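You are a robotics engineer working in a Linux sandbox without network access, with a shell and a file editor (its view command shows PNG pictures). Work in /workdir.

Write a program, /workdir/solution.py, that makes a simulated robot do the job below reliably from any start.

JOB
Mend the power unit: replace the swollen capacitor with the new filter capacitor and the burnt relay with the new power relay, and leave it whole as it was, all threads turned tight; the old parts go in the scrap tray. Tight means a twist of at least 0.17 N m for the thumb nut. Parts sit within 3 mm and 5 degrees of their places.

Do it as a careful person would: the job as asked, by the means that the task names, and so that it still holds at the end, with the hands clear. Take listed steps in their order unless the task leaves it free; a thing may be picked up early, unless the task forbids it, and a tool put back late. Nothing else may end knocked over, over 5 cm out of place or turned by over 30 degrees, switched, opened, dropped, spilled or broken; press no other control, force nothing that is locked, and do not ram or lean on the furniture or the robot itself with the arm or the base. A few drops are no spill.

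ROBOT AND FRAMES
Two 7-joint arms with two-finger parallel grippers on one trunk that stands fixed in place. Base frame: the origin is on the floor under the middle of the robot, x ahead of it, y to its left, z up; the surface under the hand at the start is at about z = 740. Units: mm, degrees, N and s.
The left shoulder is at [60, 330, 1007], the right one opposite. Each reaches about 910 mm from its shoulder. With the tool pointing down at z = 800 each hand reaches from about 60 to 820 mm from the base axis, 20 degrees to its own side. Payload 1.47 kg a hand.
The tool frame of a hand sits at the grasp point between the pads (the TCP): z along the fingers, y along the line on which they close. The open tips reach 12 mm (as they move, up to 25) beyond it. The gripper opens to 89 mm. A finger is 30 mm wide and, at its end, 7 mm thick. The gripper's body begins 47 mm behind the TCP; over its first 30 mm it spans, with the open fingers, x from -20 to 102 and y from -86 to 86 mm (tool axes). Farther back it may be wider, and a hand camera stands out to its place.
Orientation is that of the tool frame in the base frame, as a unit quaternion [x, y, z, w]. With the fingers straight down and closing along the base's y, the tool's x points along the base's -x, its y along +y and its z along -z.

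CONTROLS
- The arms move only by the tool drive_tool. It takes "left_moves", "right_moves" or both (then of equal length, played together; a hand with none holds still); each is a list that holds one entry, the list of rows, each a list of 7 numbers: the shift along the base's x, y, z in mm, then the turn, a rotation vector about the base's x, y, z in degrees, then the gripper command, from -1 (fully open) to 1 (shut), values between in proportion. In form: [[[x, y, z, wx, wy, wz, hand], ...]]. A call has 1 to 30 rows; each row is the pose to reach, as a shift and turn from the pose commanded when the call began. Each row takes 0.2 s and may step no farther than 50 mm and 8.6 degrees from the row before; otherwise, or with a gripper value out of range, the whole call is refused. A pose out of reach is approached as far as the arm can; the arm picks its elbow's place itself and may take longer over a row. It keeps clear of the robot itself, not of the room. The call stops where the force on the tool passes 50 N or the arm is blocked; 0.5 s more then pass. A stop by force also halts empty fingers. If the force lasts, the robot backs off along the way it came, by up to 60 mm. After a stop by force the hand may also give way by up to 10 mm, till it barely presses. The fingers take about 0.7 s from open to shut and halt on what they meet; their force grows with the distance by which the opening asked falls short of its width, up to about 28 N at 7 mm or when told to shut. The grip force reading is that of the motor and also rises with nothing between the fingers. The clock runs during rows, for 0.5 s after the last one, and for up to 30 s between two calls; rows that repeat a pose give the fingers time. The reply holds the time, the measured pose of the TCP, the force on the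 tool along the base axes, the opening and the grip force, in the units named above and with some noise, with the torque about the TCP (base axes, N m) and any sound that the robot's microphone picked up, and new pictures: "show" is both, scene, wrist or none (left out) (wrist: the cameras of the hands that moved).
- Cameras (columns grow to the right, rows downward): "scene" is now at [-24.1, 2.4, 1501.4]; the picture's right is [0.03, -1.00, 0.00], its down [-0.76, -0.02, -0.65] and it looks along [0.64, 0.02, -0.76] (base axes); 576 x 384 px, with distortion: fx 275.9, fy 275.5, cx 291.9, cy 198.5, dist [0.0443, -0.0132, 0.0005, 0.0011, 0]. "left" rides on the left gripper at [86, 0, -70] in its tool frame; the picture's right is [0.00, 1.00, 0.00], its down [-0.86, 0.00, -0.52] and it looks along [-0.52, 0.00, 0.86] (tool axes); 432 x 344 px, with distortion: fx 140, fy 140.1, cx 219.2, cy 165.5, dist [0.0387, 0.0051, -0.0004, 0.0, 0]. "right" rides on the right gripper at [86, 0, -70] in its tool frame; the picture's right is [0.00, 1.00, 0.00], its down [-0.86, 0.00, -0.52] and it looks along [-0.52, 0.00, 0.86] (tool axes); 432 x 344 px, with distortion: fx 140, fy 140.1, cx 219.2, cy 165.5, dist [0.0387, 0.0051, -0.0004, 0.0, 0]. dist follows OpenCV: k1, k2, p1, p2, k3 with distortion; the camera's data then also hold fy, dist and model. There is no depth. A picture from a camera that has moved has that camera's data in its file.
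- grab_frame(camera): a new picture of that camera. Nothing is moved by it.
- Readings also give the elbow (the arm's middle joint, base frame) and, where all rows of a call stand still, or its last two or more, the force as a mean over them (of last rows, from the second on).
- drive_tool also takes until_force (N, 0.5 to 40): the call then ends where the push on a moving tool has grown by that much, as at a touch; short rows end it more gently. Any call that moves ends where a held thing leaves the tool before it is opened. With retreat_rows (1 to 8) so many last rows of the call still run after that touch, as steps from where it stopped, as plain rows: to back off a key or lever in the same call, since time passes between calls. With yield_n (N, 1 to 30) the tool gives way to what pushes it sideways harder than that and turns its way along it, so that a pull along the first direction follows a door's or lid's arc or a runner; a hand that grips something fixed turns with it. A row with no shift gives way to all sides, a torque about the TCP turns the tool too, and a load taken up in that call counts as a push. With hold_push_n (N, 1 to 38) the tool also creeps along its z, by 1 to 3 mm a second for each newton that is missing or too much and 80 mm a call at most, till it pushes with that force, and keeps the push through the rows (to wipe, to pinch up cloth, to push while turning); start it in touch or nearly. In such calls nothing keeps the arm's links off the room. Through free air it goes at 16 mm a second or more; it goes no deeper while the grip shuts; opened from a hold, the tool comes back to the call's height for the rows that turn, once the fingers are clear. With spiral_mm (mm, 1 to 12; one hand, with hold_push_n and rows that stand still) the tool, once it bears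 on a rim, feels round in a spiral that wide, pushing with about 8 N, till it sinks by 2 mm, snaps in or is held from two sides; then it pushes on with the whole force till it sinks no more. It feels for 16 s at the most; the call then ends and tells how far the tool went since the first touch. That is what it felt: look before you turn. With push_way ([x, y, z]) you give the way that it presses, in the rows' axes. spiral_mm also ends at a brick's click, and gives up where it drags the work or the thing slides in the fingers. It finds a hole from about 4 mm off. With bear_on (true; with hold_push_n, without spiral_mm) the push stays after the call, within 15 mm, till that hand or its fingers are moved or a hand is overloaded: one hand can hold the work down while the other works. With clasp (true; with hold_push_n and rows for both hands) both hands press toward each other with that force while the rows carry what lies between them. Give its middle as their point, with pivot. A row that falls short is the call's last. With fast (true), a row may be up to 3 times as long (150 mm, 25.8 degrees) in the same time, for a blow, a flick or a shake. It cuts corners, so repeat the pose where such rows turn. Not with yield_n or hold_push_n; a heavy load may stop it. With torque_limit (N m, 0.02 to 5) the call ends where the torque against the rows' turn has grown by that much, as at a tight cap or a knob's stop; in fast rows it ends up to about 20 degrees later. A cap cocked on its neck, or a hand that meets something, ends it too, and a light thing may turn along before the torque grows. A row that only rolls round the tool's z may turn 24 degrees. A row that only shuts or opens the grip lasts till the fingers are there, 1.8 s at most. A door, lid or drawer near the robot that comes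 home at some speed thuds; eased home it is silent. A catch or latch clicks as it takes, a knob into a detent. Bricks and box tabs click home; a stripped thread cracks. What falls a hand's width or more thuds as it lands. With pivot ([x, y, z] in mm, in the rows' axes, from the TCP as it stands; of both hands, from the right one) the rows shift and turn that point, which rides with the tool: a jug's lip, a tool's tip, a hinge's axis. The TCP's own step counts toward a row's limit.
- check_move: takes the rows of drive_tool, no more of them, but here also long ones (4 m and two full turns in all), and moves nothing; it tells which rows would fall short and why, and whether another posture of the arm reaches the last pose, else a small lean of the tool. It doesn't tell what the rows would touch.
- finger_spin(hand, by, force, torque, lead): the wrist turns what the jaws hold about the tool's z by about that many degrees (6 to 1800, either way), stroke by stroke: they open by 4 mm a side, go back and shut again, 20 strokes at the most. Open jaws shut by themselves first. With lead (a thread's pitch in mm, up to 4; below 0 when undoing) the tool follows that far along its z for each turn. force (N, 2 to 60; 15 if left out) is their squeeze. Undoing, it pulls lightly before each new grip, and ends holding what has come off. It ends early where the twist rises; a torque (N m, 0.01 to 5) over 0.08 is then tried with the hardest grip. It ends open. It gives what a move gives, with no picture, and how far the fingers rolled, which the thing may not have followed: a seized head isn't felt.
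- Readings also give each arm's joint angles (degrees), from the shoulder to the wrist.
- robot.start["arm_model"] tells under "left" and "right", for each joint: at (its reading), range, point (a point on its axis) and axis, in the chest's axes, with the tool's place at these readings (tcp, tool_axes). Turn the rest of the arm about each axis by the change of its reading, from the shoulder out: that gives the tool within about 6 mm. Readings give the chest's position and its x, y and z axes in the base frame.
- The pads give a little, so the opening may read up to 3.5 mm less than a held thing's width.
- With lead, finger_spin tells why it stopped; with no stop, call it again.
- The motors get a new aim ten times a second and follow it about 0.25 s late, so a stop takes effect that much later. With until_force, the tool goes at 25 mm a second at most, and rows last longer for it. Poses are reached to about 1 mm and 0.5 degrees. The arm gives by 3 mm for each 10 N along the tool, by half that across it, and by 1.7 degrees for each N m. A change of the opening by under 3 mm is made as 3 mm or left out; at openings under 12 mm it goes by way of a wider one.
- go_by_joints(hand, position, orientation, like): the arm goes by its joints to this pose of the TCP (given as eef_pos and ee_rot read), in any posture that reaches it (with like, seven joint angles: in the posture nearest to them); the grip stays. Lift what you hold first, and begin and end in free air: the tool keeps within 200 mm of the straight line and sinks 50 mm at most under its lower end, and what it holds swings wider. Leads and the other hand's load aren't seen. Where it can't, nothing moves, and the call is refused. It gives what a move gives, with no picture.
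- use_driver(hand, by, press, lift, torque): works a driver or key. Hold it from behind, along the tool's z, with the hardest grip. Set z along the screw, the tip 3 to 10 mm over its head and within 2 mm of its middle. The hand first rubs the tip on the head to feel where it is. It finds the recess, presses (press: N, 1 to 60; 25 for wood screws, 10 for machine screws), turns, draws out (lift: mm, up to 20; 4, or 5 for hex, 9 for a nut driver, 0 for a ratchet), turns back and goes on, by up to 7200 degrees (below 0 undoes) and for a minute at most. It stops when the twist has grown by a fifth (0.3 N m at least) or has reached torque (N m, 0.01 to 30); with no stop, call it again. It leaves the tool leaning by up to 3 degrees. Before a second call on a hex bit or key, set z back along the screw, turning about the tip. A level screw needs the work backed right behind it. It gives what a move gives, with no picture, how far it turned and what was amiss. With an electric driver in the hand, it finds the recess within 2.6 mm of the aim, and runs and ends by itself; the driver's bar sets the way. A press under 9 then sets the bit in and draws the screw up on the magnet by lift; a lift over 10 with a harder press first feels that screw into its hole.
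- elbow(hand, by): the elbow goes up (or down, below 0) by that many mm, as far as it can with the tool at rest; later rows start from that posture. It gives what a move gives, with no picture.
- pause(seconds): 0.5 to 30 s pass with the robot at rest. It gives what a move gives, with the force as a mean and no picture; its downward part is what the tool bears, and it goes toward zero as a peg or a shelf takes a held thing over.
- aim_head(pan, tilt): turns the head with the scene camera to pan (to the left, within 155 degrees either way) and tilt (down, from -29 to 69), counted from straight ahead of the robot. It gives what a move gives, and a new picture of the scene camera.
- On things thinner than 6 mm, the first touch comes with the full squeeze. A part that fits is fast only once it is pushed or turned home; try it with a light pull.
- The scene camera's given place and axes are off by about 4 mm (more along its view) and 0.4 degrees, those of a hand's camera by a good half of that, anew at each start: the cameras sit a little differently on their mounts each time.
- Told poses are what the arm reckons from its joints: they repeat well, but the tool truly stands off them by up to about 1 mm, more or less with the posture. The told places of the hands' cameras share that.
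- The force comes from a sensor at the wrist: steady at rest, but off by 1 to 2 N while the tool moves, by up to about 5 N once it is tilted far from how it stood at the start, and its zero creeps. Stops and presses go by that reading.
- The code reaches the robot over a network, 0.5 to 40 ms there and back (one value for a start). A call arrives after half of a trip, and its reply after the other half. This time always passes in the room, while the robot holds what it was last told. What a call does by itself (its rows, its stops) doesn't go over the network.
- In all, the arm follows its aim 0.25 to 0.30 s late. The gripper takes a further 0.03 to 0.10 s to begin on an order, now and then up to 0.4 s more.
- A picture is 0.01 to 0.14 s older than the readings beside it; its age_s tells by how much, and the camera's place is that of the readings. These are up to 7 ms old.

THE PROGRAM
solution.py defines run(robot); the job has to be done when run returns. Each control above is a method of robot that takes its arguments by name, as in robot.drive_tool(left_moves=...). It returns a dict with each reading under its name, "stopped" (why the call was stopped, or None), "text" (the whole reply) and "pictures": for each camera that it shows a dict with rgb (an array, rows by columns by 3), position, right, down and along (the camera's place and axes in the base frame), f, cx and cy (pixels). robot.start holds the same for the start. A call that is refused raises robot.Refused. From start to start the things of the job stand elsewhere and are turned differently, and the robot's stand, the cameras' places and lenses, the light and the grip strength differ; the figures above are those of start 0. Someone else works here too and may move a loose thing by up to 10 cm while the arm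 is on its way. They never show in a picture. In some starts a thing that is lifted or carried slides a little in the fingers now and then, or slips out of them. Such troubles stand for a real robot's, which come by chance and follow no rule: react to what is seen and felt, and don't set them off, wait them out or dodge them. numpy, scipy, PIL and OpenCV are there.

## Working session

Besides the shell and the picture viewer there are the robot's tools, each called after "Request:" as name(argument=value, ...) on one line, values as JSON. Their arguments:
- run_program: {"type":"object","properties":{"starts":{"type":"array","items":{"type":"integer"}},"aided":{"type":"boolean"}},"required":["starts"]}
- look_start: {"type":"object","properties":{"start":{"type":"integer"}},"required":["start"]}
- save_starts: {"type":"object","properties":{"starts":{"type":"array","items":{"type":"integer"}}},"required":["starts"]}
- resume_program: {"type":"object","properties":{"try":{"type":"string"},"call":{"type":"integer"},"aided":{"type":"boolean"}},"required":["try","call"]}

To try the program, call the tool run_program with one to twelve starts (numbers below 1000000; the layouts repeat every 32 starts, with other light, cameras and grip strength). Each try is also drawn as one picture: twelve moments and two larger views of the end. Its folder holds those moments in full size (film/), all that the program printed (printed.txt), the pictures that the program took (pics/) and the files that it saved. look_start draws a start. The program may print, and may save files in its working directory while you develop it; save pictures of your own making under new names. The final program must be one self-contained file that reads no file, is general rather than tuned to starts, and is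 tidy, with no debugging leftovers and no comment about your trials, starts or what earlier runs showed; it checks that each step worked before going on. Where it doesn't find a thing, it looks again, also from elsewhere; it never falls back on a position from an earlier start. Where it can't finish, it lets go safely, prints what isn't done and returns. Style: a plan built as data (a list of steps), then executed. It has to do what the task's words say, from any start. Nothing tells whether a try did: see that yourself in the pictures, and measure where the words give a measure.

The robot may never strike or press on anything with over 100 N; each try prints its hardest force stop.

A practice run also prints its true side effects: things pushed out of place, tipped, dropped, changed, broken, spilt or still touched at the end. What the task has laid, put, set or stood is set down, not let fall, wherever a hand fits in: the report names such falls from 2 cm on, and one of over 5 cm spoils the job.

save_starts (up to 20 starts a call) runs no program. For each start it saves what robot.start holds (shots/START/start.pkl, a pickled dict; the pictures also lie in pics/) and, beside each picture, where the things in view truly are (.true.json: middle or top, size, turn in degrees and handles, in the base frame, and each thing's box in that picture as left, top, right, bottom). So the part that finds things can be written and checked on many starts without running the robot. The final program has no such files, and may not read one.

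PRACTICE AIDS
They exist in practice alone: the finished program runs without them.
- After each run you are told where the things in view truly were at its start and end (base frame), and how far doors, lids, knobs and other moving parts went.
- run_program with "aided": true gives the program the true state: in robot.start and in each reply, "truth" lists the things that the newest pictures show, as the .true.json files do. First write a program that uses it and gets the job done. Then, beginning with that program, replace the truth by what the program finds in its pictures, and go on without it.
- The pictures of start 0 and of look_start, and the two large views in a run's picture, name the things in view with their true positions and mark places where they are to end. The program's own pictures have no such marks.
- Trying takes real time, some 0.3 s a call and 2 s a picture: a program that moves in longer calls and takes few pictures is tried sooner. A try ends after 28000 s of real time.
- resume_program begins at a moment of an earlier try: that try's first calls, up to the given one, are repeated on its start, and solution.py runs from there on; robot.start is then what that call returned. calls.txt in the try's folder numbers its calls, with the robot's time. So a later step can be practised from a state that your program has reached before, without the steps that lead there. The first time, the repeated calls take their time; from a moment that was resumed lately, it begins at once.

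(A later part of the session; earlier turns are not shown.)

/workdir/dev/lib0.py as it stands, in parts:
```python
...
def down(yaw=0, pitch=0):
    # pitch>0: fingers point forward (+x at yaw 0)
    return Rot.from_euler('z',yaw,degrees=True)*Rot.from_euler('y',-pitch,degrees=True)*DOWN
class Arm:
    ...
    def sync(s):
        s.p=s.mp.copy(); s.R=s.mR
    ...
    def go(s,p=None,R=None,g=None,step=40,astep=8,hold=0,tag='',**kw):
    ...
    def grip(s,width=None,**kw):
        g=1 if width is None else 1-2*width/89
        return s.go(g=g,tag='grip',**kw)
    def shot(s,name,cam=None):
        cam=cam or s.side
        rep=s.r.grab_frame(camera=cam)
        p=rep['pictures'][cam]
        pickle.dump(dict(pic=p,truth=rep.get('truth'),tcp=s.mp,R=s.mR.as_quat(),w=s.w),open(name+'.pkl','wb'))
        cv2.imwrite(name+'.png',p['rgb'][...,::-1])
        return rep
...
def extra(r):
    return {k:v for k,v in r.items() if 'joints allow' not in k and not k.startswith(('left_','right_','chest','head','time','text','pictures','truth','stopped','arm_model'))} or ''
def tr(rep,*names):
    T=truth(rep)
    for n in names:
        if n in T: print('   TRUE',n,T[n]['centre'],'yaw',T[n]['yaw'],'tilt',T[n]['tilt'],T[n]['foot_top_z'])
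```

View /workdir/v/m.png

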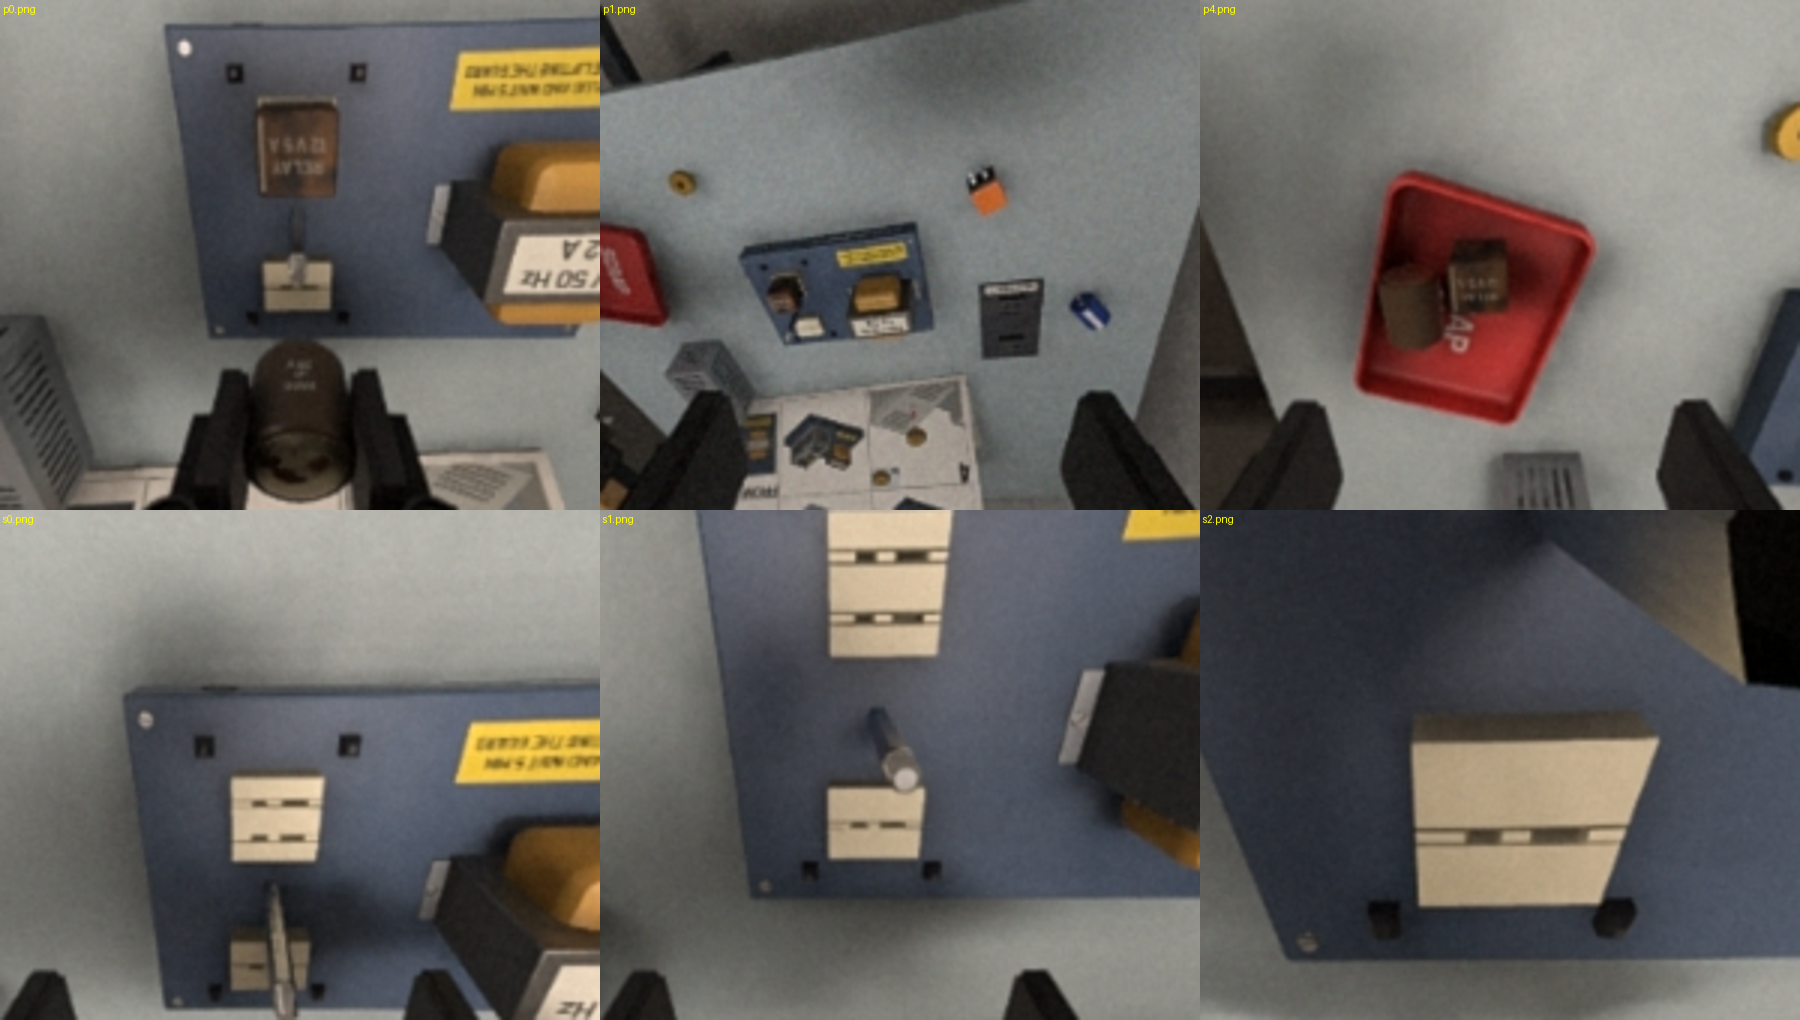

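```bash
cd /workdir
cat > dev/geo.py <<'EOF'
import numpy as np, cv2, pickle
def load(f):
    d=pickle.load(open(f,'rb')); return d['pic']
def Kof(p): return np.array([[p['f'],0,p['cx']],[0,p.get('fy',p['f']),p['cy']],[0,0,1.]])
def Rof(p): return np.array([p['right'],p['down'],p['along']],float)
def ray(p,uv):
    uv=np.array(uv,float).reshape(-1,1,2)
    n=cv2.undistortPoints(uv,Kof(p),np.array(p['dist'],float)).reshape(-1,2)
    return np.c_[n,np.ones(len(n))]@Rof(p)
def onz(p,uv,z):
    d=ray(p,uv); o=np.array(p['position']); return o+d*((z-o[2])/d[:,2:3])
def proj(p,X):
    X=np.array(X,float); sh=X.shape[:-1]
    c=(X.reshape(-1,3)-p['position'])@Rof(p).T
    x,y=c[:,0]/c[:,2],c[:,1]/c[:,2]; k1,k2,p1,p2,k3=p['dist']; r2=x*x+y*y; s=1+k1*r2+k2*r2**2+k3*r2**3
    u=p['f']*(x*s+2*p1*x*y+p2*(r2+2*x*x))+p['cx']; v=p['fy']*(y*s+p1*(r2+2*y*y)+2*p2*x*y)+p['cy']
    return np.stack([u,v],-1).reshape(*sh,2)
def ortho(p,z,x0,x1,y0,y1,res):
    # rows: x from x1 (top) to x0; cols: y from y1 (left) to y0
    xs=np.arange(x1,x0,-res); ys=np.arange(y1,y0,-res)
    X=np.stack(np.broadcast_arrays(xs[:,None],ys[None,:],z),-1)
    uv=proj(p,X).astype('f4')
    return cv2.remap(p['rgb'],uv[...,0],uv[...,1],cv2.INTER_CUBIC)
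def grid(im,x0,x1,y0,y1,res,step):
    im=im.copy()
    for x in np.arange(np.ceil(x0/step)*step,x1,step):
        r=int(round((x1-x)/res)); cv2.line(im,(0,r),(8,r),(255,255,0),1); cv2.putText(im,f'{x:.0f}',(10,r+4),0,0.35,(255,255,0))
        for y in np.arange(np.ceil(y0/step)*step,y1,step): cv2.circle(im,(int(round((y1-y)/res)),r),1,(0,255,0),-1)
    for y in np.arange(np.ceil(y0/step)*step,y1,step):
        c=int(round((y1-y)/res)); cv2.putText(im,f'{y:.0f}',(c-10,12),0,0.35,(255,255,0))
    return im
EOF
cat > /tmp/a.py <<'EOF'
import sys; sys.path.insert(0,'dev')
from geo import *
p=load('runs/003_start0/a_scene.pkl')
a=grid(ortho(p,740,300,1200,-450,600,1.25),300,1200,-450,600,1.25,50)
p=load('runs/004_start0/room2.pkl')
b=grid(ortho(p,0,-300,1200,100,900,2.08),-300,1200,100,900,2.08,100)
cv2.imwrite('v/m.png',np.hstack([a[:720],b[:720]])[...,::-1])
p=load('runs/004_start0/room1.pkl')
print(onz(p,[[(1031-633)/1.1,316/1.1],[(886-633)/1.1,131/1.1]],850))
EOF
python3 /tmp/a.py; grep -a "leant" runs/006_start0/printed.txt | cut -c1-500
```

```text
[[ 175.69383732 -364.22119922  850.        ]
 [1146.72014835 -381.16591436  850.        ]]
[263.7] left  pos [ 434.8  198.8 1073.6] F [-0.1, 0.3, 0.5] T [-0.03, 0.0, -0.01] w 88.7 gf 0.0 J [26.2, -24.9, -6.3, 126.4, -1.4, 67.5, -170.2] stopped in row 4 (left hand): the arm was blocked; the commanded pose is now the measured  {'the left forearm leant on something, up to 14 N': '', 'stops so far': 1}
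```

View /workdir/v/m.png

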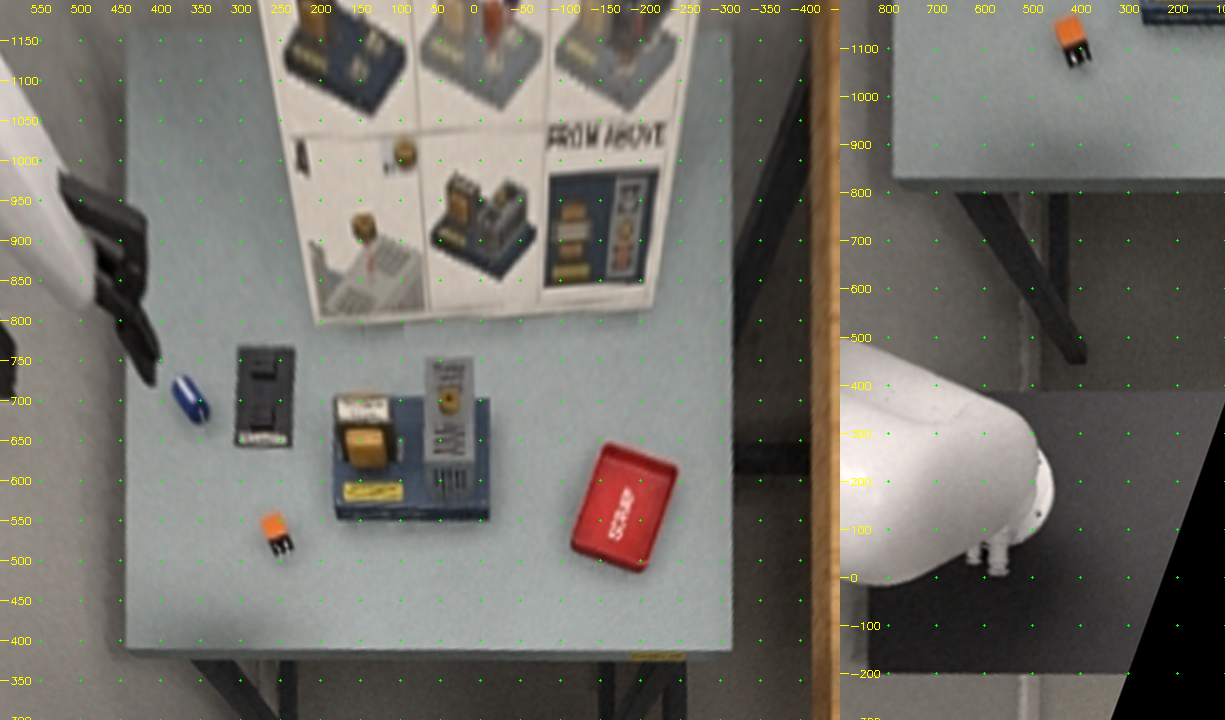

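```bash
cd /workdir
cat > dev/kin.py <<'EOF'
import numpy as np
from scipy.spatial.transform import Rotation as Rot
def rod(a,t):
    K=np.array([[0,-a[2],a[1]],[a[2],0,-a[0]],[-a[1],a[0],0]]); return np.eye(3)+np.sin(t)*K+(1-np.cos(t))*K@K
class Kin:
    def __init__(s,start,side):
        m=start['arm_model'][side]; o=np.array(start['chest position'],float)
        s.at=np.array(m['at']); s.rng=np.array(m['range']); s.P=np.array(m['point'])+o
        s.A=np.array(m['axis']); s.A/=np.linalg.norm(s.A,axis=1)[:,None]
        s.tcp=np.array(m['tcp'])+o; s.R0=np.array(m['tool_axes']).T
    def fk(s,q):
        R=np.eye(3); t=np.zeros(3); P=[];A=[];T=[]
        for i in range(7):
            P.append(R@s.P[i]+t); A.append(R@s.A[i])
            r=rod(s.A[i],np.radians(q[i]-s.at[i])); t=t+R@(s.P[i]-r@s.P[i]); R=R@r; T.append((R,t))
        return R@s.tcp+t,R@s.R0,np.array(P),np.array(A),T
    def jac(s,q):
        p,R,P,A,_=s.fk(q); return np.vstack([np.cross(A,p-P).T,A.T]),p,R
    def track(s,q,p,R,n=40,W=None):
        q=np.array(q,float); p0,R0=s.fk(q)[:2]; w=Rot.from_matrix(R@R0.T).as_rotvec()
        W=np.ones(7) if W is None else W
        for i in list(range(1,n+1))+[n]*3:
            J,pc,Rc=s.jac(q); pt=p0+(p-p0)*i/n; Rt=Rot.from_rotvec(w*i/n).as_matrix()@R0
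            e=np.r_[pt-pc,Rot.from_matrix(Rt@Rc.T).as_rotvec()]
            q+=np.degrees(W*(np.linalg.pinv(J*W)@e))
        return q
EOF
cat > /tmp/a.py <<'EOF'
import sys,re; sys.path.insert(0,'dev')
from geo import *; from kin import *
np.set_printoptions(precision=1,suppress=True,linewidth=200)
st=pickle.load(open('shots/0/start.pkl','rb'))
K=Kin(st,'right')
prev=None
for l in open('runs/006_start0/printed.txt').readlines()+open('runs/005_start0/printed.txt').readlines():
    m=re.search(r'right .*?pos \[([^]]*)\].* J \[([^]]*)\]',l)
    if not m: continue
    p=np.array(m[1].split(),float); q=np.array(m[2].split(','),float)
    if prev is not None and np.abs(q-prev).max()>10:
        pp,R=K.fk(q)[:2]
        print(pp-p,q,K.track(prev,pp,R)-q)
    prev=q
K=Kin(st,'left')
for q in [K.at,[21.3,-25.4,-9.7,119.9,-4.2,85.1,-167.1],[26.2,-24.9,-6.3,126.4,-1.4,67.5,-170.2]]:
    p,R,P,A,T=K.fk(q); print(p,P[3],A[3].round(2)*100,P[5])
p,R,P,A,T=K.fk(np.zeros(7)); print(p,R,P,A,sep='\n')
EOF
python3 /tmp/a.py
```

```text
[-0.1 -0.5 -0.8] [  16.8   55.2   30.6   53.7  -25.2   76.6 -138.3] [-0.   0.   0.1 -0.  -0.   0.   0. ]
[ 0.4 -0.7 -0.4] [  -2.3   22.1   37.9   87.8  -13.8   74.9 -142.8] [ 0.1 -0.  -0.1  0.   0.  -0.  -0. ]
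[ 0.  -0.7 -0.5] [ -14.1   24.3   32.1  109.6  -16.5   50.7 -153.7] [-0.1  0.   0.1 -0.  -0.1  0.   0. ]
[-0.3  0.6  0.1] [ -15.3   21.4   33.8  108.2  -14.4   54.6 -155. ] [ 0.2 -0.  -0.2  0.   0.1 -0.  -0.1]
[-0.   0.   0.5] [  11.9   41.6   32.8   78.3  -23.    66.7 -132.8] [ 0.1 -0.1 -0.2  0.   0.1 -0.  -0.1]
[ 0.  -0.6 -0.1] [ -16.4   13.4   36.9  118.5  -10.3   51.1 -153.8] [ 0.4 -0.1 -0.4  0.   0.2 -0.  -0.1]
[-0.3  0.4  0.1] [ -16.7   13.4   37.3  118.6  -10.4   51.1 -153.6] [ 0.2 -0.  -0.2  0.   0.1 -0.  -0.1]
[-0.1  0.1 -0.3] [  14.3   49.1   31.8   65.   -24.8   72.3 -135.5] [ 0.1 -0.1 -0.2  0.   0.2 -0.  -0.1]
[-0.2  0.1 -0.1] [  19.3   65.8   28.3   40.1  -26.1   78.2 -142.6] [-0.   0.   0.1 -0.  -0.1  0.   0. ]
[ 0.3 -0.2 -0.1] [  17.3   58.    21.5   65.   -38.4   46.5 -129.5] [-0.1  0.   0.2 -0.  -0.2  0.1  0.1]
[ 0.1  0.1 -0.5] [  11.2   49.    34.6   71.8  -28.    66.1 -153.5] [-0.1  0.   0.1 -0.  -0.1  0.   0.1]
[-0.   0.2  0.3] [  -4.9   15.8   42.4  117.5  -13.6   51.3 -134.9] [ 0.3 -0.1 -0.3  0.   0.1 -0.  -0.1]
[-0.1 -0.3  0.2] [   1.    28.3   35.1  120.2  -25.7   38.8 -126.6] [ 0.1 -0.  -0.2  0.   0.1 -0.  -0.1]
[ 0.4 -0.4 -0.2] [  -5.5   15.8   43.1  117.3  -13.7   51.6 -134.8] [ 0.3 -0.1 -0.3  0.   0.1 -0.  -0.1]
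[-0.2 -0.1 -0.9] [  12.4   48.1   33.9   68.   -25.8   71.1 -134.5] [ 0.1 -0.1 -0.2  0.   0.2 -0.  -0.1]
[-0.4  0.4  0. ] [   6.6   63.1   29.2   34.3  -25.5   86.3 -157.5] [-0.1  0.1  0.4 -0.  -0.3  0.1  0.1]
[-0.3 -0.1 -0.7] [   3.    64.    28.7   48.7  -26.7   72.4 -154.8] [-0.1  0.1  0.3 -0.  -0.3  0.1  0.1]
[-0.7  0.9 -0.4] [   7.3   63.8   28.3   32.7  -24.9   86.9 -157.9] [-0.1  0.   0.3 -0.  -0.3  0.   0.1]
[-0.1 -0.2  0.1] [  13.5   47.7   32.3   67.7  -24.5   71.  -135.1] [-0.2  0.1  0.3 -0.  -0.2  0.1  0.1]
[-0.3  0.2  0.2] [  -5.8   80.6   94.4   67.1  -83.1   97.2 -175.4] [ 12.8 -30.5 -52.8   3.5  50.4 -26.8 -13.5]
[ 405.5  222.4 1100.6] [   4.6  359.  1297.9] [33. 94. -3.] [ 333.7  247.2 1347.4]
[ 404.4  278.  1095.4] [ -10.3  366.9 1293.8] [22. 97. -7.] [ 329.9  294.9 1342.1]
[ 434.8  198.4 1073.5] [  -5.6  368.7 1294.6] [35. 94. -5.] [ 323.3  246.2 1301.5]
[ -40.9  330.1 1889.1]
[[-1. -0.  0.]
 [ 0. -1. -0.]
 [ 0. -0.  1.]]
[[  60.   330.  1006.9]
 [  60.   330.  1006.9]
 [  60.   330.  1299.9]
 [ 112.5  330.  1299.9]
 [  35.1  330.  1642.3]
 [  35.1  330.  1642.3]
 [ -40.9  330.1 1739.3]]
[[ 0.  0. -1.]
 [ 0.  1.  0.]
 [-0.  0. -1.]
 [ 0.  1. -0.]
 [-0. -0. -1.]
 [ 0.  1. -0.]
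 [-0.  0. -1.]]
```

```bash
cd /workdir
cat > /tmp/a.py <<'EOF'
import sys,re; sys.path.insert(0,'dev')
from geo import *; from kin import *
st=pickle.load(open('shots/0/start.pkl','rb'))
# link, position rel. to the shoulder at all-zero joints, radius
S=[(0,(0,0,0),55),(1,(0,60,0),62),(1,(0,50,80),55),(1,(0,0,160),52),(2,(20,-20,240),55),(2,(52,-20,293),55),
   (3,(52,65,293),58),(3,(20,55,350),55),(3,(-25,10,430),52),(4,(-25,0,490),48),(4,(-25,50,570),42),(4,(-25,60,635),42),
   (5,(-25,0,635),48),(5,(-101,0,625),48),(5,(-101,0,690),45),(6,(-101,0,760),48),(6,(-101,0,810),45)]
def spheres(K,q):
    T0=K.fk(np.zeros(7)); T=K.fk(q)[4]; out=[]
    for l,c,r in S:
        R0,t0=T0[4][l]; x=R0.T@(T0[2][0]+c-t0); out.append((T[l][0]@x+T[l][1],r))
    return out
ims=[]
for f,qs in [('runs/004_start0/room0.pkl',{'left':None}),('runs/004_start0/room2.pkl',{'left':None}),('runs/004_start0/room1.pkl',{'right':[35.4,-45.5,-22.2,132.5,-15.6,90.8,-160.7]}),(None,{'left':None,'right':None})]:
    p=load(f) if f else st['pictures']['scene']; im=cv2.resize(p['rgb'],None,fx=1.4,fy=1.4)
    for side,q in qs.items():
        K=Kin(st,side); q=K.at if q is None else q
        for c,r in spheres(K,q):
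            d=c-p['position']; D=np.linalg.norm(d); d/=D; a=np.cross(d,[0,0,1]); a/=np.linalg.norm(a); b=np.cross(d,a)
            if d@p['along']<0.5: continue
            t=np.linspace(0,6.283,30)[:,None]
            cv2.polylines(im,[(proj(p,c+r*(np.cos(t)*a+np.sin(t)*b))*1.4).astype(np.int32)],True,(255,0,0),1)
    ims.append(im)
cv2.imwrite('v/m.png',np.vstack([np.hstack(ims[:2]),np.hstack(ims[2:])])[...,::-1])
EOF
python3 /tmp/a.py
```

```text
(no output)
```

View /workdir/v/m.png

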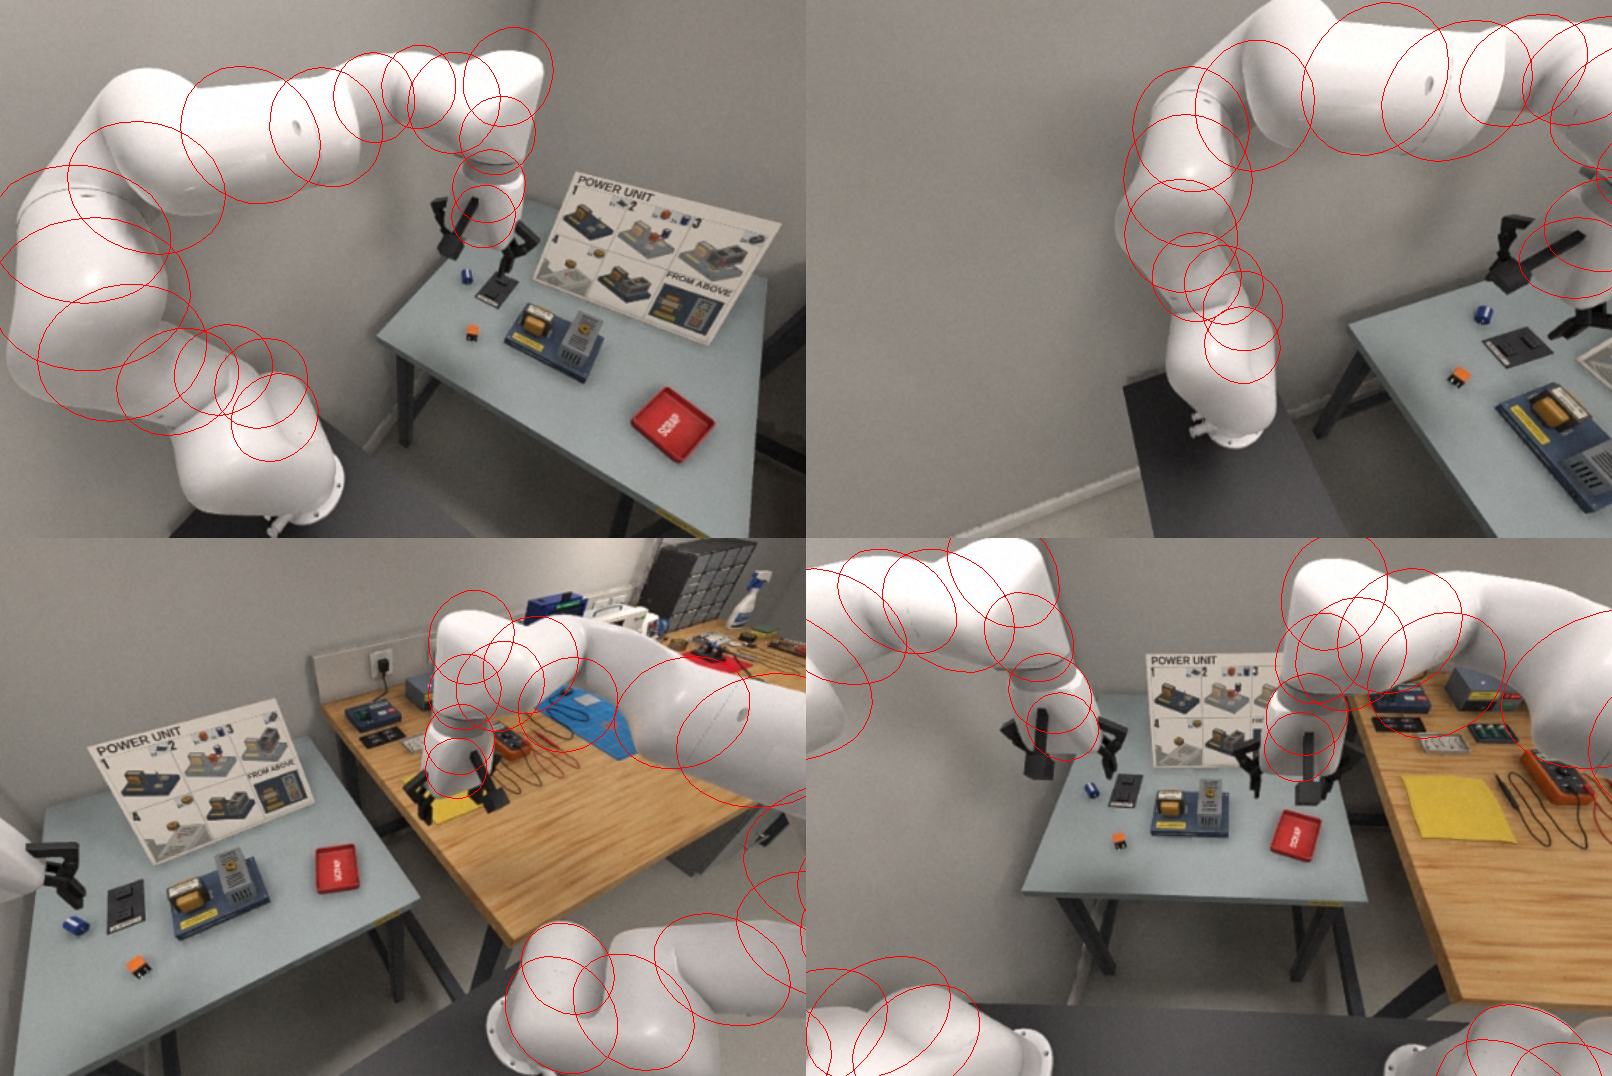

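```bash
cd /workdir
cat > dev/e5.py <<'EOF'
def run(robot):
    A=Arm(robot,'right'); log=A.log; A.log=lambda tag='':None
    for name,x,z in [('swollen capacitor',646,816),('burnt relay',584,812)]:
        A.grip(50)
        A.go([x,32,880]); A.go([x,32,z],step=15,hold=2); A.grip()
        A.go([x,32,z+18],step=3)
        for dx,dy,yaw,pit in [(0,0,0,0),(0.7,0,0,0),(1.3,0,0,0),(-2,0,0,0),(0,1.3,0,0),(1.5,-2,0,0),(0,0,4,0),(1,0,8,0),(0,0,0,4)]:
            R=down(yaw,pit); off=R.apply([0,0,z-769])-np.array([0,0,769-z])
            p=np.array([x+dx,32+dy,z])-off
            A.go(p+[0,0,14],R,hold=2)
            A.go(p+[0,0,3],step=1,until_force=3); z1=A.mp[2]-p[2]; s=''
            t=A.rep['time_s']
            if z1>7:
                r=A.go(hold=3,hold_push_n=15,spiral_mm=4); s=(r['stopped'] or '')[:200]+str(extra(r))
            else:
                r=A.go(hold=10,hold_push_n=15); s=str(extra(r))
            A.sync()
            print(name[-5:],(dx,dy,yaw,pit),'touch',round(z1,1),'end',np.round(A.mp-p,1),A.f,'t',round(A.rep['time_s']-t),s)
            tr(A.shot('x'),name)
            A.go(A.mp+[0,0,18],step=3)
        A.go([x,32,z+14],down()); A.go([x,32,z+3],step=1,until_force=3); A.go(hold=3,hold_push_n=15,spiral_mm=4); A.sync()
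        A.grip(50); A.go([x,32,880])
EOF
cat dev/lib0.py dev/e5.py > solution.py
```

```text
(no output)
```

Request:
resume_program(try="005_start0", call=72, aided=true)

```text
start 0: the program ran to its end; ended at 434 s after 110 calls; force stops 0; side effects: none; picture: runs/007_start0/film.png
truly, at the start (base frame, mm): vented guard middle [615.0, 32.0, 795.0], turned -90.0 degrees; filter capacitor middle [683.0, 349.0, 755.0], turned -145.0 degrees; power relay middle [520.0, 245.0, 753.0], turned -159.0 degrees; thumb nut middle [615.0, 32.0, 829.0], turned -90.0 degrees; burnt relay middle [584.0, 32.0, 788.0], turned -90.0 degrees; psu scrap top [558.0, -181.0, 744.0], turned -19.0 degrees; scrap tray middle [558.0, -181.0, 751.0], turned -19.0 degrees; power unit middle [615.0, 80.0, 785.0], turned -90.0 degrees
truly, at the end (base frame, mm): vented guard middle [740.0, -140.0, 768.0], turned -90.0 degrees; filter capacitor middle [683.0, 349.0, 755.0], turned -145.0 degrees; power relay middle [520.0, 245.0, 753.0], turned -159.0 degrees; thumb nut middle [470.0, -40.0, 746.0], turned -90.0 degrees; swollen capacitor middle [643.0, 25.0, 796.0], turned -89.0 degrees; burnt relay middle [581.0, 30.0, 792.0], turned -91.0 degrees; psu scrap top [558.0, -181.0, 744.0], turned -19.0 degrees; power unit middle [613.0, 78.0, 785.0], turned -91.0 degrees; scrap tray middle [558.0, -181.0, 751.0], turned -19.0 degrees; spares holder middle [702.0, 265.0, 747.0], turned -92.0 degrees; leaflet middle [899.0, -2.0, 873.0], turned -87.0 degrees
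8 end [ 2.6 -0.3  4.8] [-4.6 -4.9 15.4] t 3 
   TRUE swollen capacitor [649.0, 31.0, 797.0] yaw -90.0 tilt 10 [772.0, 821.0]
citor (1.3, 0, 0, 0) touch 6.4 end [-0.8  0.6  6.2] [-3.4 -3.  14. ] t 3 
   TRUE swollen capacitor [646.0, 33.0, 798.0] yaw -90.0 tilt 13 [774.0, 823.0]
citor (-2, 0, 0, 0) touch 6.1 end [0.7 0.7 5.5] [-2.1 -1.5 13.6] t 3 
   TRUE swollen capacitor [644.0, 33.0, 798.0] yaw -90.0 tilt 17 [773.0, 824.0]
citor (0, 1.3, 0, 0) touch 5.4 end [-0.3 -0.7  4.8] [-1.4 -2.6 13.9] t 3 
   TRUE swollen capacitor [645.0, 32.0, 798.0] yaw -89.0 tilt 21 [772.0, 824.0]
citor (1.5, -2, 0, 0) touch 4.7 end [ 0.3 -0.5  3.7] [-1.5 -2.9 14. ] t 3 
   TRUE swollen capacitor [647.0, 29.0, 797.0] yaw -90.0 tilt 26 [770.0, 823.0]
citor (0, 0, 4, 0) touch 3.4 end [-1.4  0.8  2.5] [-4.  -2.2 14.3] t 3 
   TRUE swollen capacitor [643.0, 33.0, 796.0] yaw -85.0 tilt 30 [770.0, 823.0]
citor (1, 0, 8, 0) touch 2.9 end [-0.5 -0.4  2.8] [-3.4 -2.1 13.3] t 3 
   TRUE swollen capacitor [646.0, 32.0, 796.0] yaw -81.0 tilt 30 [770.0, 823.0]
citor (0, 0, 0, 4) touch 3.5 end [1.9 0.  2.8] [-4.4 -3.9 14.7] t 3 
   TRUE swollen capacitor [645.0, 32.0, 796.0] yaw -89.0 tilt 30 [770.0, 823.0]
relay (0, 0, 0, 0) touch 3.5 end [ 0.8 -2.   3.5] [-4.1 -3.2 14.9] t 3 
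   TRUE burnt relay [583.0, 30.0, 796.0] yaw -90.0 tilt 0 [777.0, 815.0]
relay (0.7, 0, 0, 0) touch 3.3 end [-1.2 -1.1  1.5] [-7.9 -5.2 13.7] t 3 
   TRUE burnt relay [582.0, 31.0, 794.0] yaw -90.0 tilt 1 [775.0, 813.0]
relay (1.3, 0, 0, 0) touch 3.6 end [1.4 1.2 3.2] [-4.  -3.1 14.6] t 3 
   TRUE burnt relay [585.0, 33.0, 796.0] yaw -90.0 tilt 1 [777.0, 815.0]
relay (-2, 0, 0, 0) touch 3.2 end [ 0.3 -0.7  1.5] [-5.3 -5.1 15.8] t 3 
   TRUE burnt relay [581.0, 31.0, 794.0] yaw -90.0 tilt 1 [775.0, 813.0]
relay (0, 1.3, 0, 0) touch 3.3 end [-0.3  1.   3. ] [-3.9 -2.8 13.3] t 3 
   TRUE burnt relay [582.0, 34.0, 796.0] yaw -90.0 tilt 1 [777.0, 815.0]
relay (1.5, -2, 0, 0) touch 3.3 end [ 0.4 -0.3  3.3] [-4.2 -3.  14.3] t 3 
   TRUE burnt relay [585.0, 30.0, 796.0] yaw -90.0 tilt 1 [777.0, 815.0]
relay (0, 0, 4, 0) touch 3.8 end [-1.4 -1.1  3.6] [-6.6 -5.  14.8] t 3 
   TRUE burnt relay [581.0, 31.0, 796.0] yaw -86.0 tilt 0 [777.0, 815.0]
relay (1, 0, 8, 0) touch 3.5 end [-0.8  0.4  3.1] [-9.2 -5.8 14.9] t 3 
   TRUE burnt relay [583.0, 32.0, 796.0] yaw -82.0 tilt 0 [777.0, 815.0]
relay (0, 0, 0, 4) touch 3.7 end [1.8 1.2 3.5] [-5.1 -3.5 14.6] t 3 
   TRUE burnt relay [583.0, 33.0, 796.0] yaw -90.0 tilt 4 [776.0, 816.0]
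```

```bash
cd /workdir; d=$(ls -d runs/* | tail -1); echo $d; head -20 $d/printed.txt | cut -c1-330
```

```text
runs/007_start0
citor (0, 0, 0, 0) touch 7.6 end [0.5 0.5 2.9] [0.4 0.  0.6] t 11 stopped in row 4 (right hand): it sank and bears again, or is held from two sides; the commanded pose is now the measured one{'the right tool went since the first touch': [0.0, -0.2, -4.5]}
   TRUE swollen capacitor [646.0, 32.0, 795.0] yaw -91.0 tilt 4 [772.0, 818.0]
citor (0.7, 0, 0, 0) touch 6.8 end [ 2.6 -0.3  4.8] [-4.6 -4.9 15.4] t 3 
   TRUE swollen capacitor [649.0, 31.0, 797.0] yaw -90.0 tilt 10 [772.0, 821.0]
citor (1.3, 0, 0, 0) touch 6.4 end [-0.8  0.6  6.2] [-3.4 -3.  14. ] t 3 
   TRUE swollen capacitor [646.0, 33.0, 798.0] yaw -90.0 tilt 13 [774.0, 823.0]
citor (-2, 0, 0, 0) touch 6.1 end [0.7 0.7 5.5] [-2.1 -1.5 13.6] t 3 
   TRUE swollen capacitor [644.0, 33.0, 798.0] yaw -90.0 tilt 17 [773.0, 824.0]
citor (0, 1.3, 0, 0) touch 5.4 end [-0.3 -0.7  4.8] [-1.4 -2.6 13.9] t 3 
   TRUE swollen capacitor [645.0, 32.0, 798.0] yaw -89.0 tilt 21 [772.0, 824.0]
citor (1.5, -2, 0, 0) touch 4.7 end [ 0.3 -0.5  3.7] [-1.5 -2.9 14. ] t 3 
   TRUE swollen capacitor [647.0, 29.0, 797.0] yaw -90.0 tilt 26 [770.0, 823.0]
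citor (0, 0, 4, 0) touch 3.4 end [-1.4  0.8  2.5] [-4.  -2.2 14.3] t 3 
   TRUE swollen capacitor [643.0, 33.0, 796.0] yaw -85.0 tilt 30 [770.0, 823.0]
citor (1, 0, 8, 0) touch 2.9 end [-0.5 -0.4  2.8] [-3.4 -2.1 13.3] t 3 
   TRUE swollen capacitor [646.0, 32.0, 796.0] yaw -81.0 tilt 30 [770.0, 823.0]
citor (0, 0, 0, 4) touch 3.5 end [1.9 0.  2.8] [-4.4 -3.9 14.7] t 3 
   TRUE swollen capacitor [645.0, 32.0, 796.0] yaw -89.0 tilt 30 [770.0, 823.0]
relay (0, 0, 0, 0) touch 3.5 end [ 0.8 -2.   3.5] [-4.1 -3.2 14.9] t 3 
   TRUE burnt relay [583.0, 30.0, 796.0] yaw -90.0 tilt 0 [777.0, 815.0]
```

```bash
cd /workdir
cat >> dev/lib0.py <<'EOF'
def fine(A,p,R=None,tol=0.12,n=6,axes=(1,1,1),verbose=False):
    p=np.array(p,float); A.go(p,R,hold=1)
    for i in range(n):
        e=(p-A.mp)*axes
        if verbose: print('   err',np.round(e,1))
        if np.abs(e).max()<=tol: break
        A.go(A.p+e*0.8,hold=1)
EOF
cat > dev/e6.py <<'EOF'
def run(robot):
    A=Arm(robot,'right'); log=A.log; A.log=lambda tag='':None
    for name,x,z in [('swollen capacitor',646,816),('burnt relay',584,812)]:
        A.grip(50)
        A.go([x,32,880]); A.go([x,32,z+2],step=15,hold=2); fine(A,[x,32,z],verbose=True); A.grip(); A.go(hold=3)
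        p0=A.mp.copy(); print('p0',p0,A.f)
        def rec(): print(f'  cmd {np.round(A.p-p0,1)} got {np.round(A.mp-p0,1)} F {A.rep.get("right_mean force",A.f)}',A.rep.get('heard',''))
        for i in range(7):
            A.go(A.p+[0,0,2],step=1,hold=2); rec()
        fine(A,p0+[0,0,10],verbose=True)
        for i in range(13):
            A.go(A.p+[0,0,-1],hold=2); rec()
        tr(A.shot('x'),name,'power unit')
        A.go(p0); A.grip(50); A.go([x,32,880])
EOF
cat dev/lib0.py dev/e6.py > solution.py
```

```text
(no output)
```

Request:
resume_program(try="005_start0", call=72, aided=true)

```text
start 0: the program ran to its end; ended at 341 s after 86 calls; force stops 0; side effects: none; picture: runs/008_start0/film.png
truly, at the start (base frame, mm): vented guard middle [615.0, 32.0, 795.0], turned -90.0 degrees; filter capacitor middle [683.0, 349.0, 755.0], turned -145.0 degrees; power relay middle [520.0, 245.0, 753.0], turned -159.0 degrees; thumb nut middle [615.0, 32.0, 829.0], turned -90.0 degrees; burnt relay middle [584.0, 32.0, 788.0], turned -90.0 degrees; psu scrap top [558.0, -181.0, 744.0], turned -19.0 degrees; scrap tray middle [558.0, -181.0, 751.0], turned -19.0 degrees; power unit middle [615.0, 80.0, 785.0], turned -90.0 degrees
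truly, at the end (base frame, mm): vented guard middle [740.0, -140.0, 768.0], turned -90.0 degrees; filter capacitor middle [683.0, 349.0, 755.0], turned -145.0 degrees; power relay middle [520.0, 245.0, 753.0], turned -159.0 degrees; thumb nut middle [470.0, -40.0, 746.0], turned -90.0 degrees; swollen capacitor middle [776.0, 66.0, 755.0], turned -122.0 degrees; burnt relay middle [584.0, 32.0, 792.0], turned -90.0 degrees; psu scrap top [558.0, -181.0, 744.0], turned -19.0 degrees; power unit middle [615.0, 80.0, 785.0], turned -90.0 degrees; scrap tray middle [558.0, -181.0, 751.0], turned -19.0 degrees; spares holder middle [702.0, 265.0, 747.0], turned -92.0 degrees; leaflet middle [899.0, -2.0, 873.0], turned -87.0 degrees
 [-0.3  0.3  5.7] got [0.  0.4 6.8] F [-0.74, -0.06, 3.6] 
  cmd [-0.3  0.3  4.7] got [0.  0.4 6.6] F [-0.92, -0.22, 3.98] 
  cmd [-0.3  0.3  3.7] got [0.  0.5 6.3] F [-1.38, -0.58, 5.18] 
  cmd [-0.3  0.3  2.7] got [0.3 0.5 6.4] F [-2.08, -1.18, 6.7] 
  cmd [-0.3  0.3  1.7] got [0.3 0.6 6.4] F [-2.87, -1.7, 8.21] 
  cmd [-0.3  0.3  0.7] got [0.3 0.6 6.4] F [-3.46, -2.14, 9.46] 
  cmd [-0.3  0.3 -0.3] got [0.4 0.6 6.4] F [-4.13, -2.62, 10.85] 
  cmd [-0.3  0.3 -1.3] got [0.4 0.5 6.3] F [-4.79, -3.06, 12.12] 
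  cmd [-0.3  0.3 -2.3] got [0.5 0.5 6.2] F [-5.39, -3.56, 13.33] 
   TRUE swollen capacitor [646.0, 32.0, 797.0] yaw -90.0 tilt 0 [775.0, 819.0]
   TRUE power unit [615.0, 80.0, 785.0] yaw -90.0 tilt 0 [740.0, 830.0]
   err [0.3 0.5 0.5]
   err [ 0.2 -0.5  0.6]
   err [-0.6 -0.5 -0.5]
   err [ 0.3  0.5 -0.4]
   err [0.2 0.4 0.7]
   err [-0.9 -0.8 -0.1]
p0 [583.9  31.6 812.5] [0.1 1.5 0.6]
  cmd [-0.3  0.1  2.1] got [0. 0. 0.] F [1.13, 1.92, -3.61] 
  cmd [-0.3  0.1  4.1] got [0. 0. 0.] F [1.79, 2.26, -8.2] 
  cmd [-0.3  0.1  6.1] got [-0.2 -0.1  1.2] F [2.08, 2.3, -9.75] 
  cmd [-0.3  0.1  8.1] got [ 0.  -0.3  2.8] F [2.15, 2.57, -10.11] 
  cmd [-0.3  0.1 10.1] got [-0.1  0.  10.3] F [-0.26, 0.05, 0.07] pop
  cmd [-0.3  0.1 12.1] got [-0.5 -0.2 11.9] F [-0.39, -0.08, 0.0] 
  cmd [-0.3  0.1 14.1] got [-0.5 -0.3 13.8] F [-0.36, -0.05, -0.09] 
   err [0.3 0.4 0.4]
   err [0.3 0.4 0.4]
   err [-0.8 -0.8 -0.4]
   err [ 0.3  0.2 -0.3]
   err [ 0.2  0.2 -0.3]
   err [ 0.3 -0.5  0.6]
  cmd [ 0.5 -0.1  9.3] got [ 1.  -0.3  9.1] F [-0.38, 0.18, -0.06] 
  cmd [ 0.5 -0.1  8.3] got [ 0.1 -0.1  8.4] F [-1.07, -0.01, 1.01] 
  cmd [ 0.5 -0.1  7.3] got [0.2 0.1 7.7] F [-0.88, 0.02, 1.06] 
  cmd [ 0.5 -0.1  6.3] got [0.2 0.1 7.2] F [-0.7, -0.13, 1.95] 
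  cmd [ 0.5 -0.1  5.3] got [0.1 0.  6.7] F [-0.85, -0.45, 3.4] 
  cmd [ 0.5 -0.1  4.3] got [0.1 0.1 6.4] F [-1.02, -0.64, 3.88] 
  cmd [ 0.5 -0.1  3.3] got [0.  0.6 6.1] F [-1.62, -1.07, 5.33] 
  cmd [ 0.5 -0.1  2.3] got [0.  0.8 5.9] F [-2.47, -1.75, 7.11] 
  cmd [ 0.5 -0.1  1.3] got [0.  0.7 5.9] F [-2.95, -1.39, 8.58] 
  cmd [ 0.5 -0.1  0.3] got [0.  0.7 5.9] F [-3.5, -1.81, 9.94] 
  cmd [ 0.5 -0.1 -0.7] got [0.  0.7 5.8] F [-4.17, -2.37, 11.46] 
  cmd [ 0.5 -0.1 -1.7] got [0.1 0.8 5.7] F [-5.18, -3.87, 13.38] 
  cmd [ 0.5 -0.1 -2.7] got [0.3 0.6 4.3] F [-4.99, -3.19, 12.92] 
   TRUE burnt relay [584.0, 32.0, 792.0] yaw -90.0 tilt 1 [773.0, 812.0]
   TRUE power unit [615.0, 80.0, 785.0] yaw -90.0 tilt 0 [740.0, 830.0]
```

```bash
cd /workdir; d=$(ls -d runs/* | tail -1); echo $d; head -34 $d/printed.txt | cut -c1-330
```

```text
runs/008_start0
   err [-0.3 -0.2  0.7]
   err [-0.1 -0.6 -0.2]
   err [-0.1  0.9 -0.3]
   err [-0.1 -0.3  0.6]
   err [-0.4 -0.3 -0.5]
   err [0.8 0.  0.7]
p0 [646.   31.8 816.2] [-0.4  0.   0.3]
  cmd [-0.2 -0.2  2.6] got [0. 0. 0.] F [0.63, 0.71, -3.58] 
  cmd [-0.2 -0.2  4.6] got [0.  0.  0.3] F [0.95, 0.95, -8.78] 
  cmd [-0.2 -0.2  6.6] got [ 0.1 -0.1  2.5] F [-0.1, -0.05, -9.24] 
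  cmd [-0.2 -0.2  8.6] got [0.1 0.1 8.5] F [-0.71, -0.19, 0.16] pop
  cmd [-0.2 -0.2 10.6] got [-0.1  0.2 10.4] F [-0.39, 0.01, -0.08] 
  cmd [-0.2 -0.2 12.6] got [ 0.1 -0.1 12.2] F [-0.21, 0.02, -0.27] 
  cmd [-0.2 -0.2 14.6] got [ 0.1  0.  14.1] F [-0.07, -0.01, -0.19] 
   err [-0.1 -0.1  0.6]
   err [-0.2 -0.1  0.3]
   err [-0.2 -0.1  0.4]
   err [-0.1 -0.2 -0.6]
   err [ 0.7 -0.1 -0.5]
   err [-0.5  1.   0.7]
  cmd [-0.3  0.3  9.7] got [ 0.  -0.1  8.7] F [-0.26, -0.08, -0.07] 
  cmd [-0.3  0.3  8.7] got [-0.1  0.1  8.2] F [-0.31, 0.14, 0.43] 
  cmd [-0.3  0.3  7.7] got [0.1 0.1 7.8] F [-0.5, 0.06, 1.4] 
  cmd [-0.3  0.3  6.7] got [0.1 0.1 7.4] F [-0.39, 0.06, 2.23] 
  cmd [-0.3  0.3  5.7] got [0.  0.4 6.8] F [-0.74, -0.06, 3.6] 
  cmd [-0.3  0.3  4.7] got [0.  0.4 6.6] F [-0.92, -0.22, 3.98] 
  cmd [-0.3  0.3  3.7] got [0.  0.5 6.3] F [-1.38, -0.58, 5.18] 
  cmd [-0.3  0.3  2.7] got [0.3 0.5 6.4] F [-2.08, -1.18, 6.7] 
  cmd [-0.3  0.3  1.7] got [0.3 0.6 6.4] F [-2.87, -1.7, 8.21] 
  cmd [-0.3  0.3  0.7] got [0.3 0.6 6.4] F [-3.46, -2.14, 9.46] 
  cmd [-0.3  0.3 -0.3] got [0.4 0.6 6.4] F [-4.13, -2.62, 10.85] 
  cmd [-0.3  0.3 -1.3] got [0.4 0.5 6.3] F [-4.79, -3.06, 12.12] 
  cmd [-0.3  0.3 -2.3] got [0.5 0.5 6.2] F [-5.39, -3.56, 13.33] 
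   TRUE swollen capacitor [646.0, 32.0, 797.0] yaw -90.0 tilt 0 [775.0, 819.0]
```

```bash
cd /workdir
cat > dev/e7.py <<'EOF'
def run(robot):
    A=Arm(robot,'right'); log=A.log; A.log=lambda tag='':None
    for name,x,z in [('swollen capacitor',646,816),('burnt relay',584,812)]:
        A.grip(50)
        A.go([x,32,880]); A.go([x,32,z],step=15,hold=4); A.grip(); A.go(hold=3)
        p0=A.mp.copy(); print('p0',p0,A.f)
        F=lambda: np.array(A.rep.get("right_mean force",A.f))
        def rec(t=''): print(f' {t} cmd {np.round(A.p-p0,1)} got {np.round(A.mp-p0,1)} F {np.round(F(),1)}',A.rep.get('heard',''))
        A.go(A.p+[0,0,14],step=1)
        for dx,dy,yaw in [(3,0,0),(0,0,0),(.5,0,0),(1,0,0),(1.5,0,0),(-.5,0,0),(-1,0,0),(-1.5,0,0),(0,.7,0),(0,1.4,0),(0,-.7,0),(0,-1.4,0),(0,0,3),(0,0,6),(0,0,0)]:
            A.go(p0+[dx,dy,14],down(yaw)); A.go(p0+[dx,dy,9.5],step=1); a=A.mp-p0
            A.go(p0+[dx,dy,4.5],step=1,hold=2); rec(f'{yaw} from {np.round(a,1)}')
        for i in range(14):
            f=F(); A.go(A.p+[0.3*f[0],0.3*f[1],-1.5],hold=2); rec()
            if F()[2]>22: break
        tr(A.shot('x'),name,'power unit')
        A.go(A.mp); A.grip(50); A.go([x,32,880]); tr(A.shot('x'),name,'power unit')
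EOF
cat dev/lib0.py dev/e7.py > solution.py
```

```text
(no output)
```

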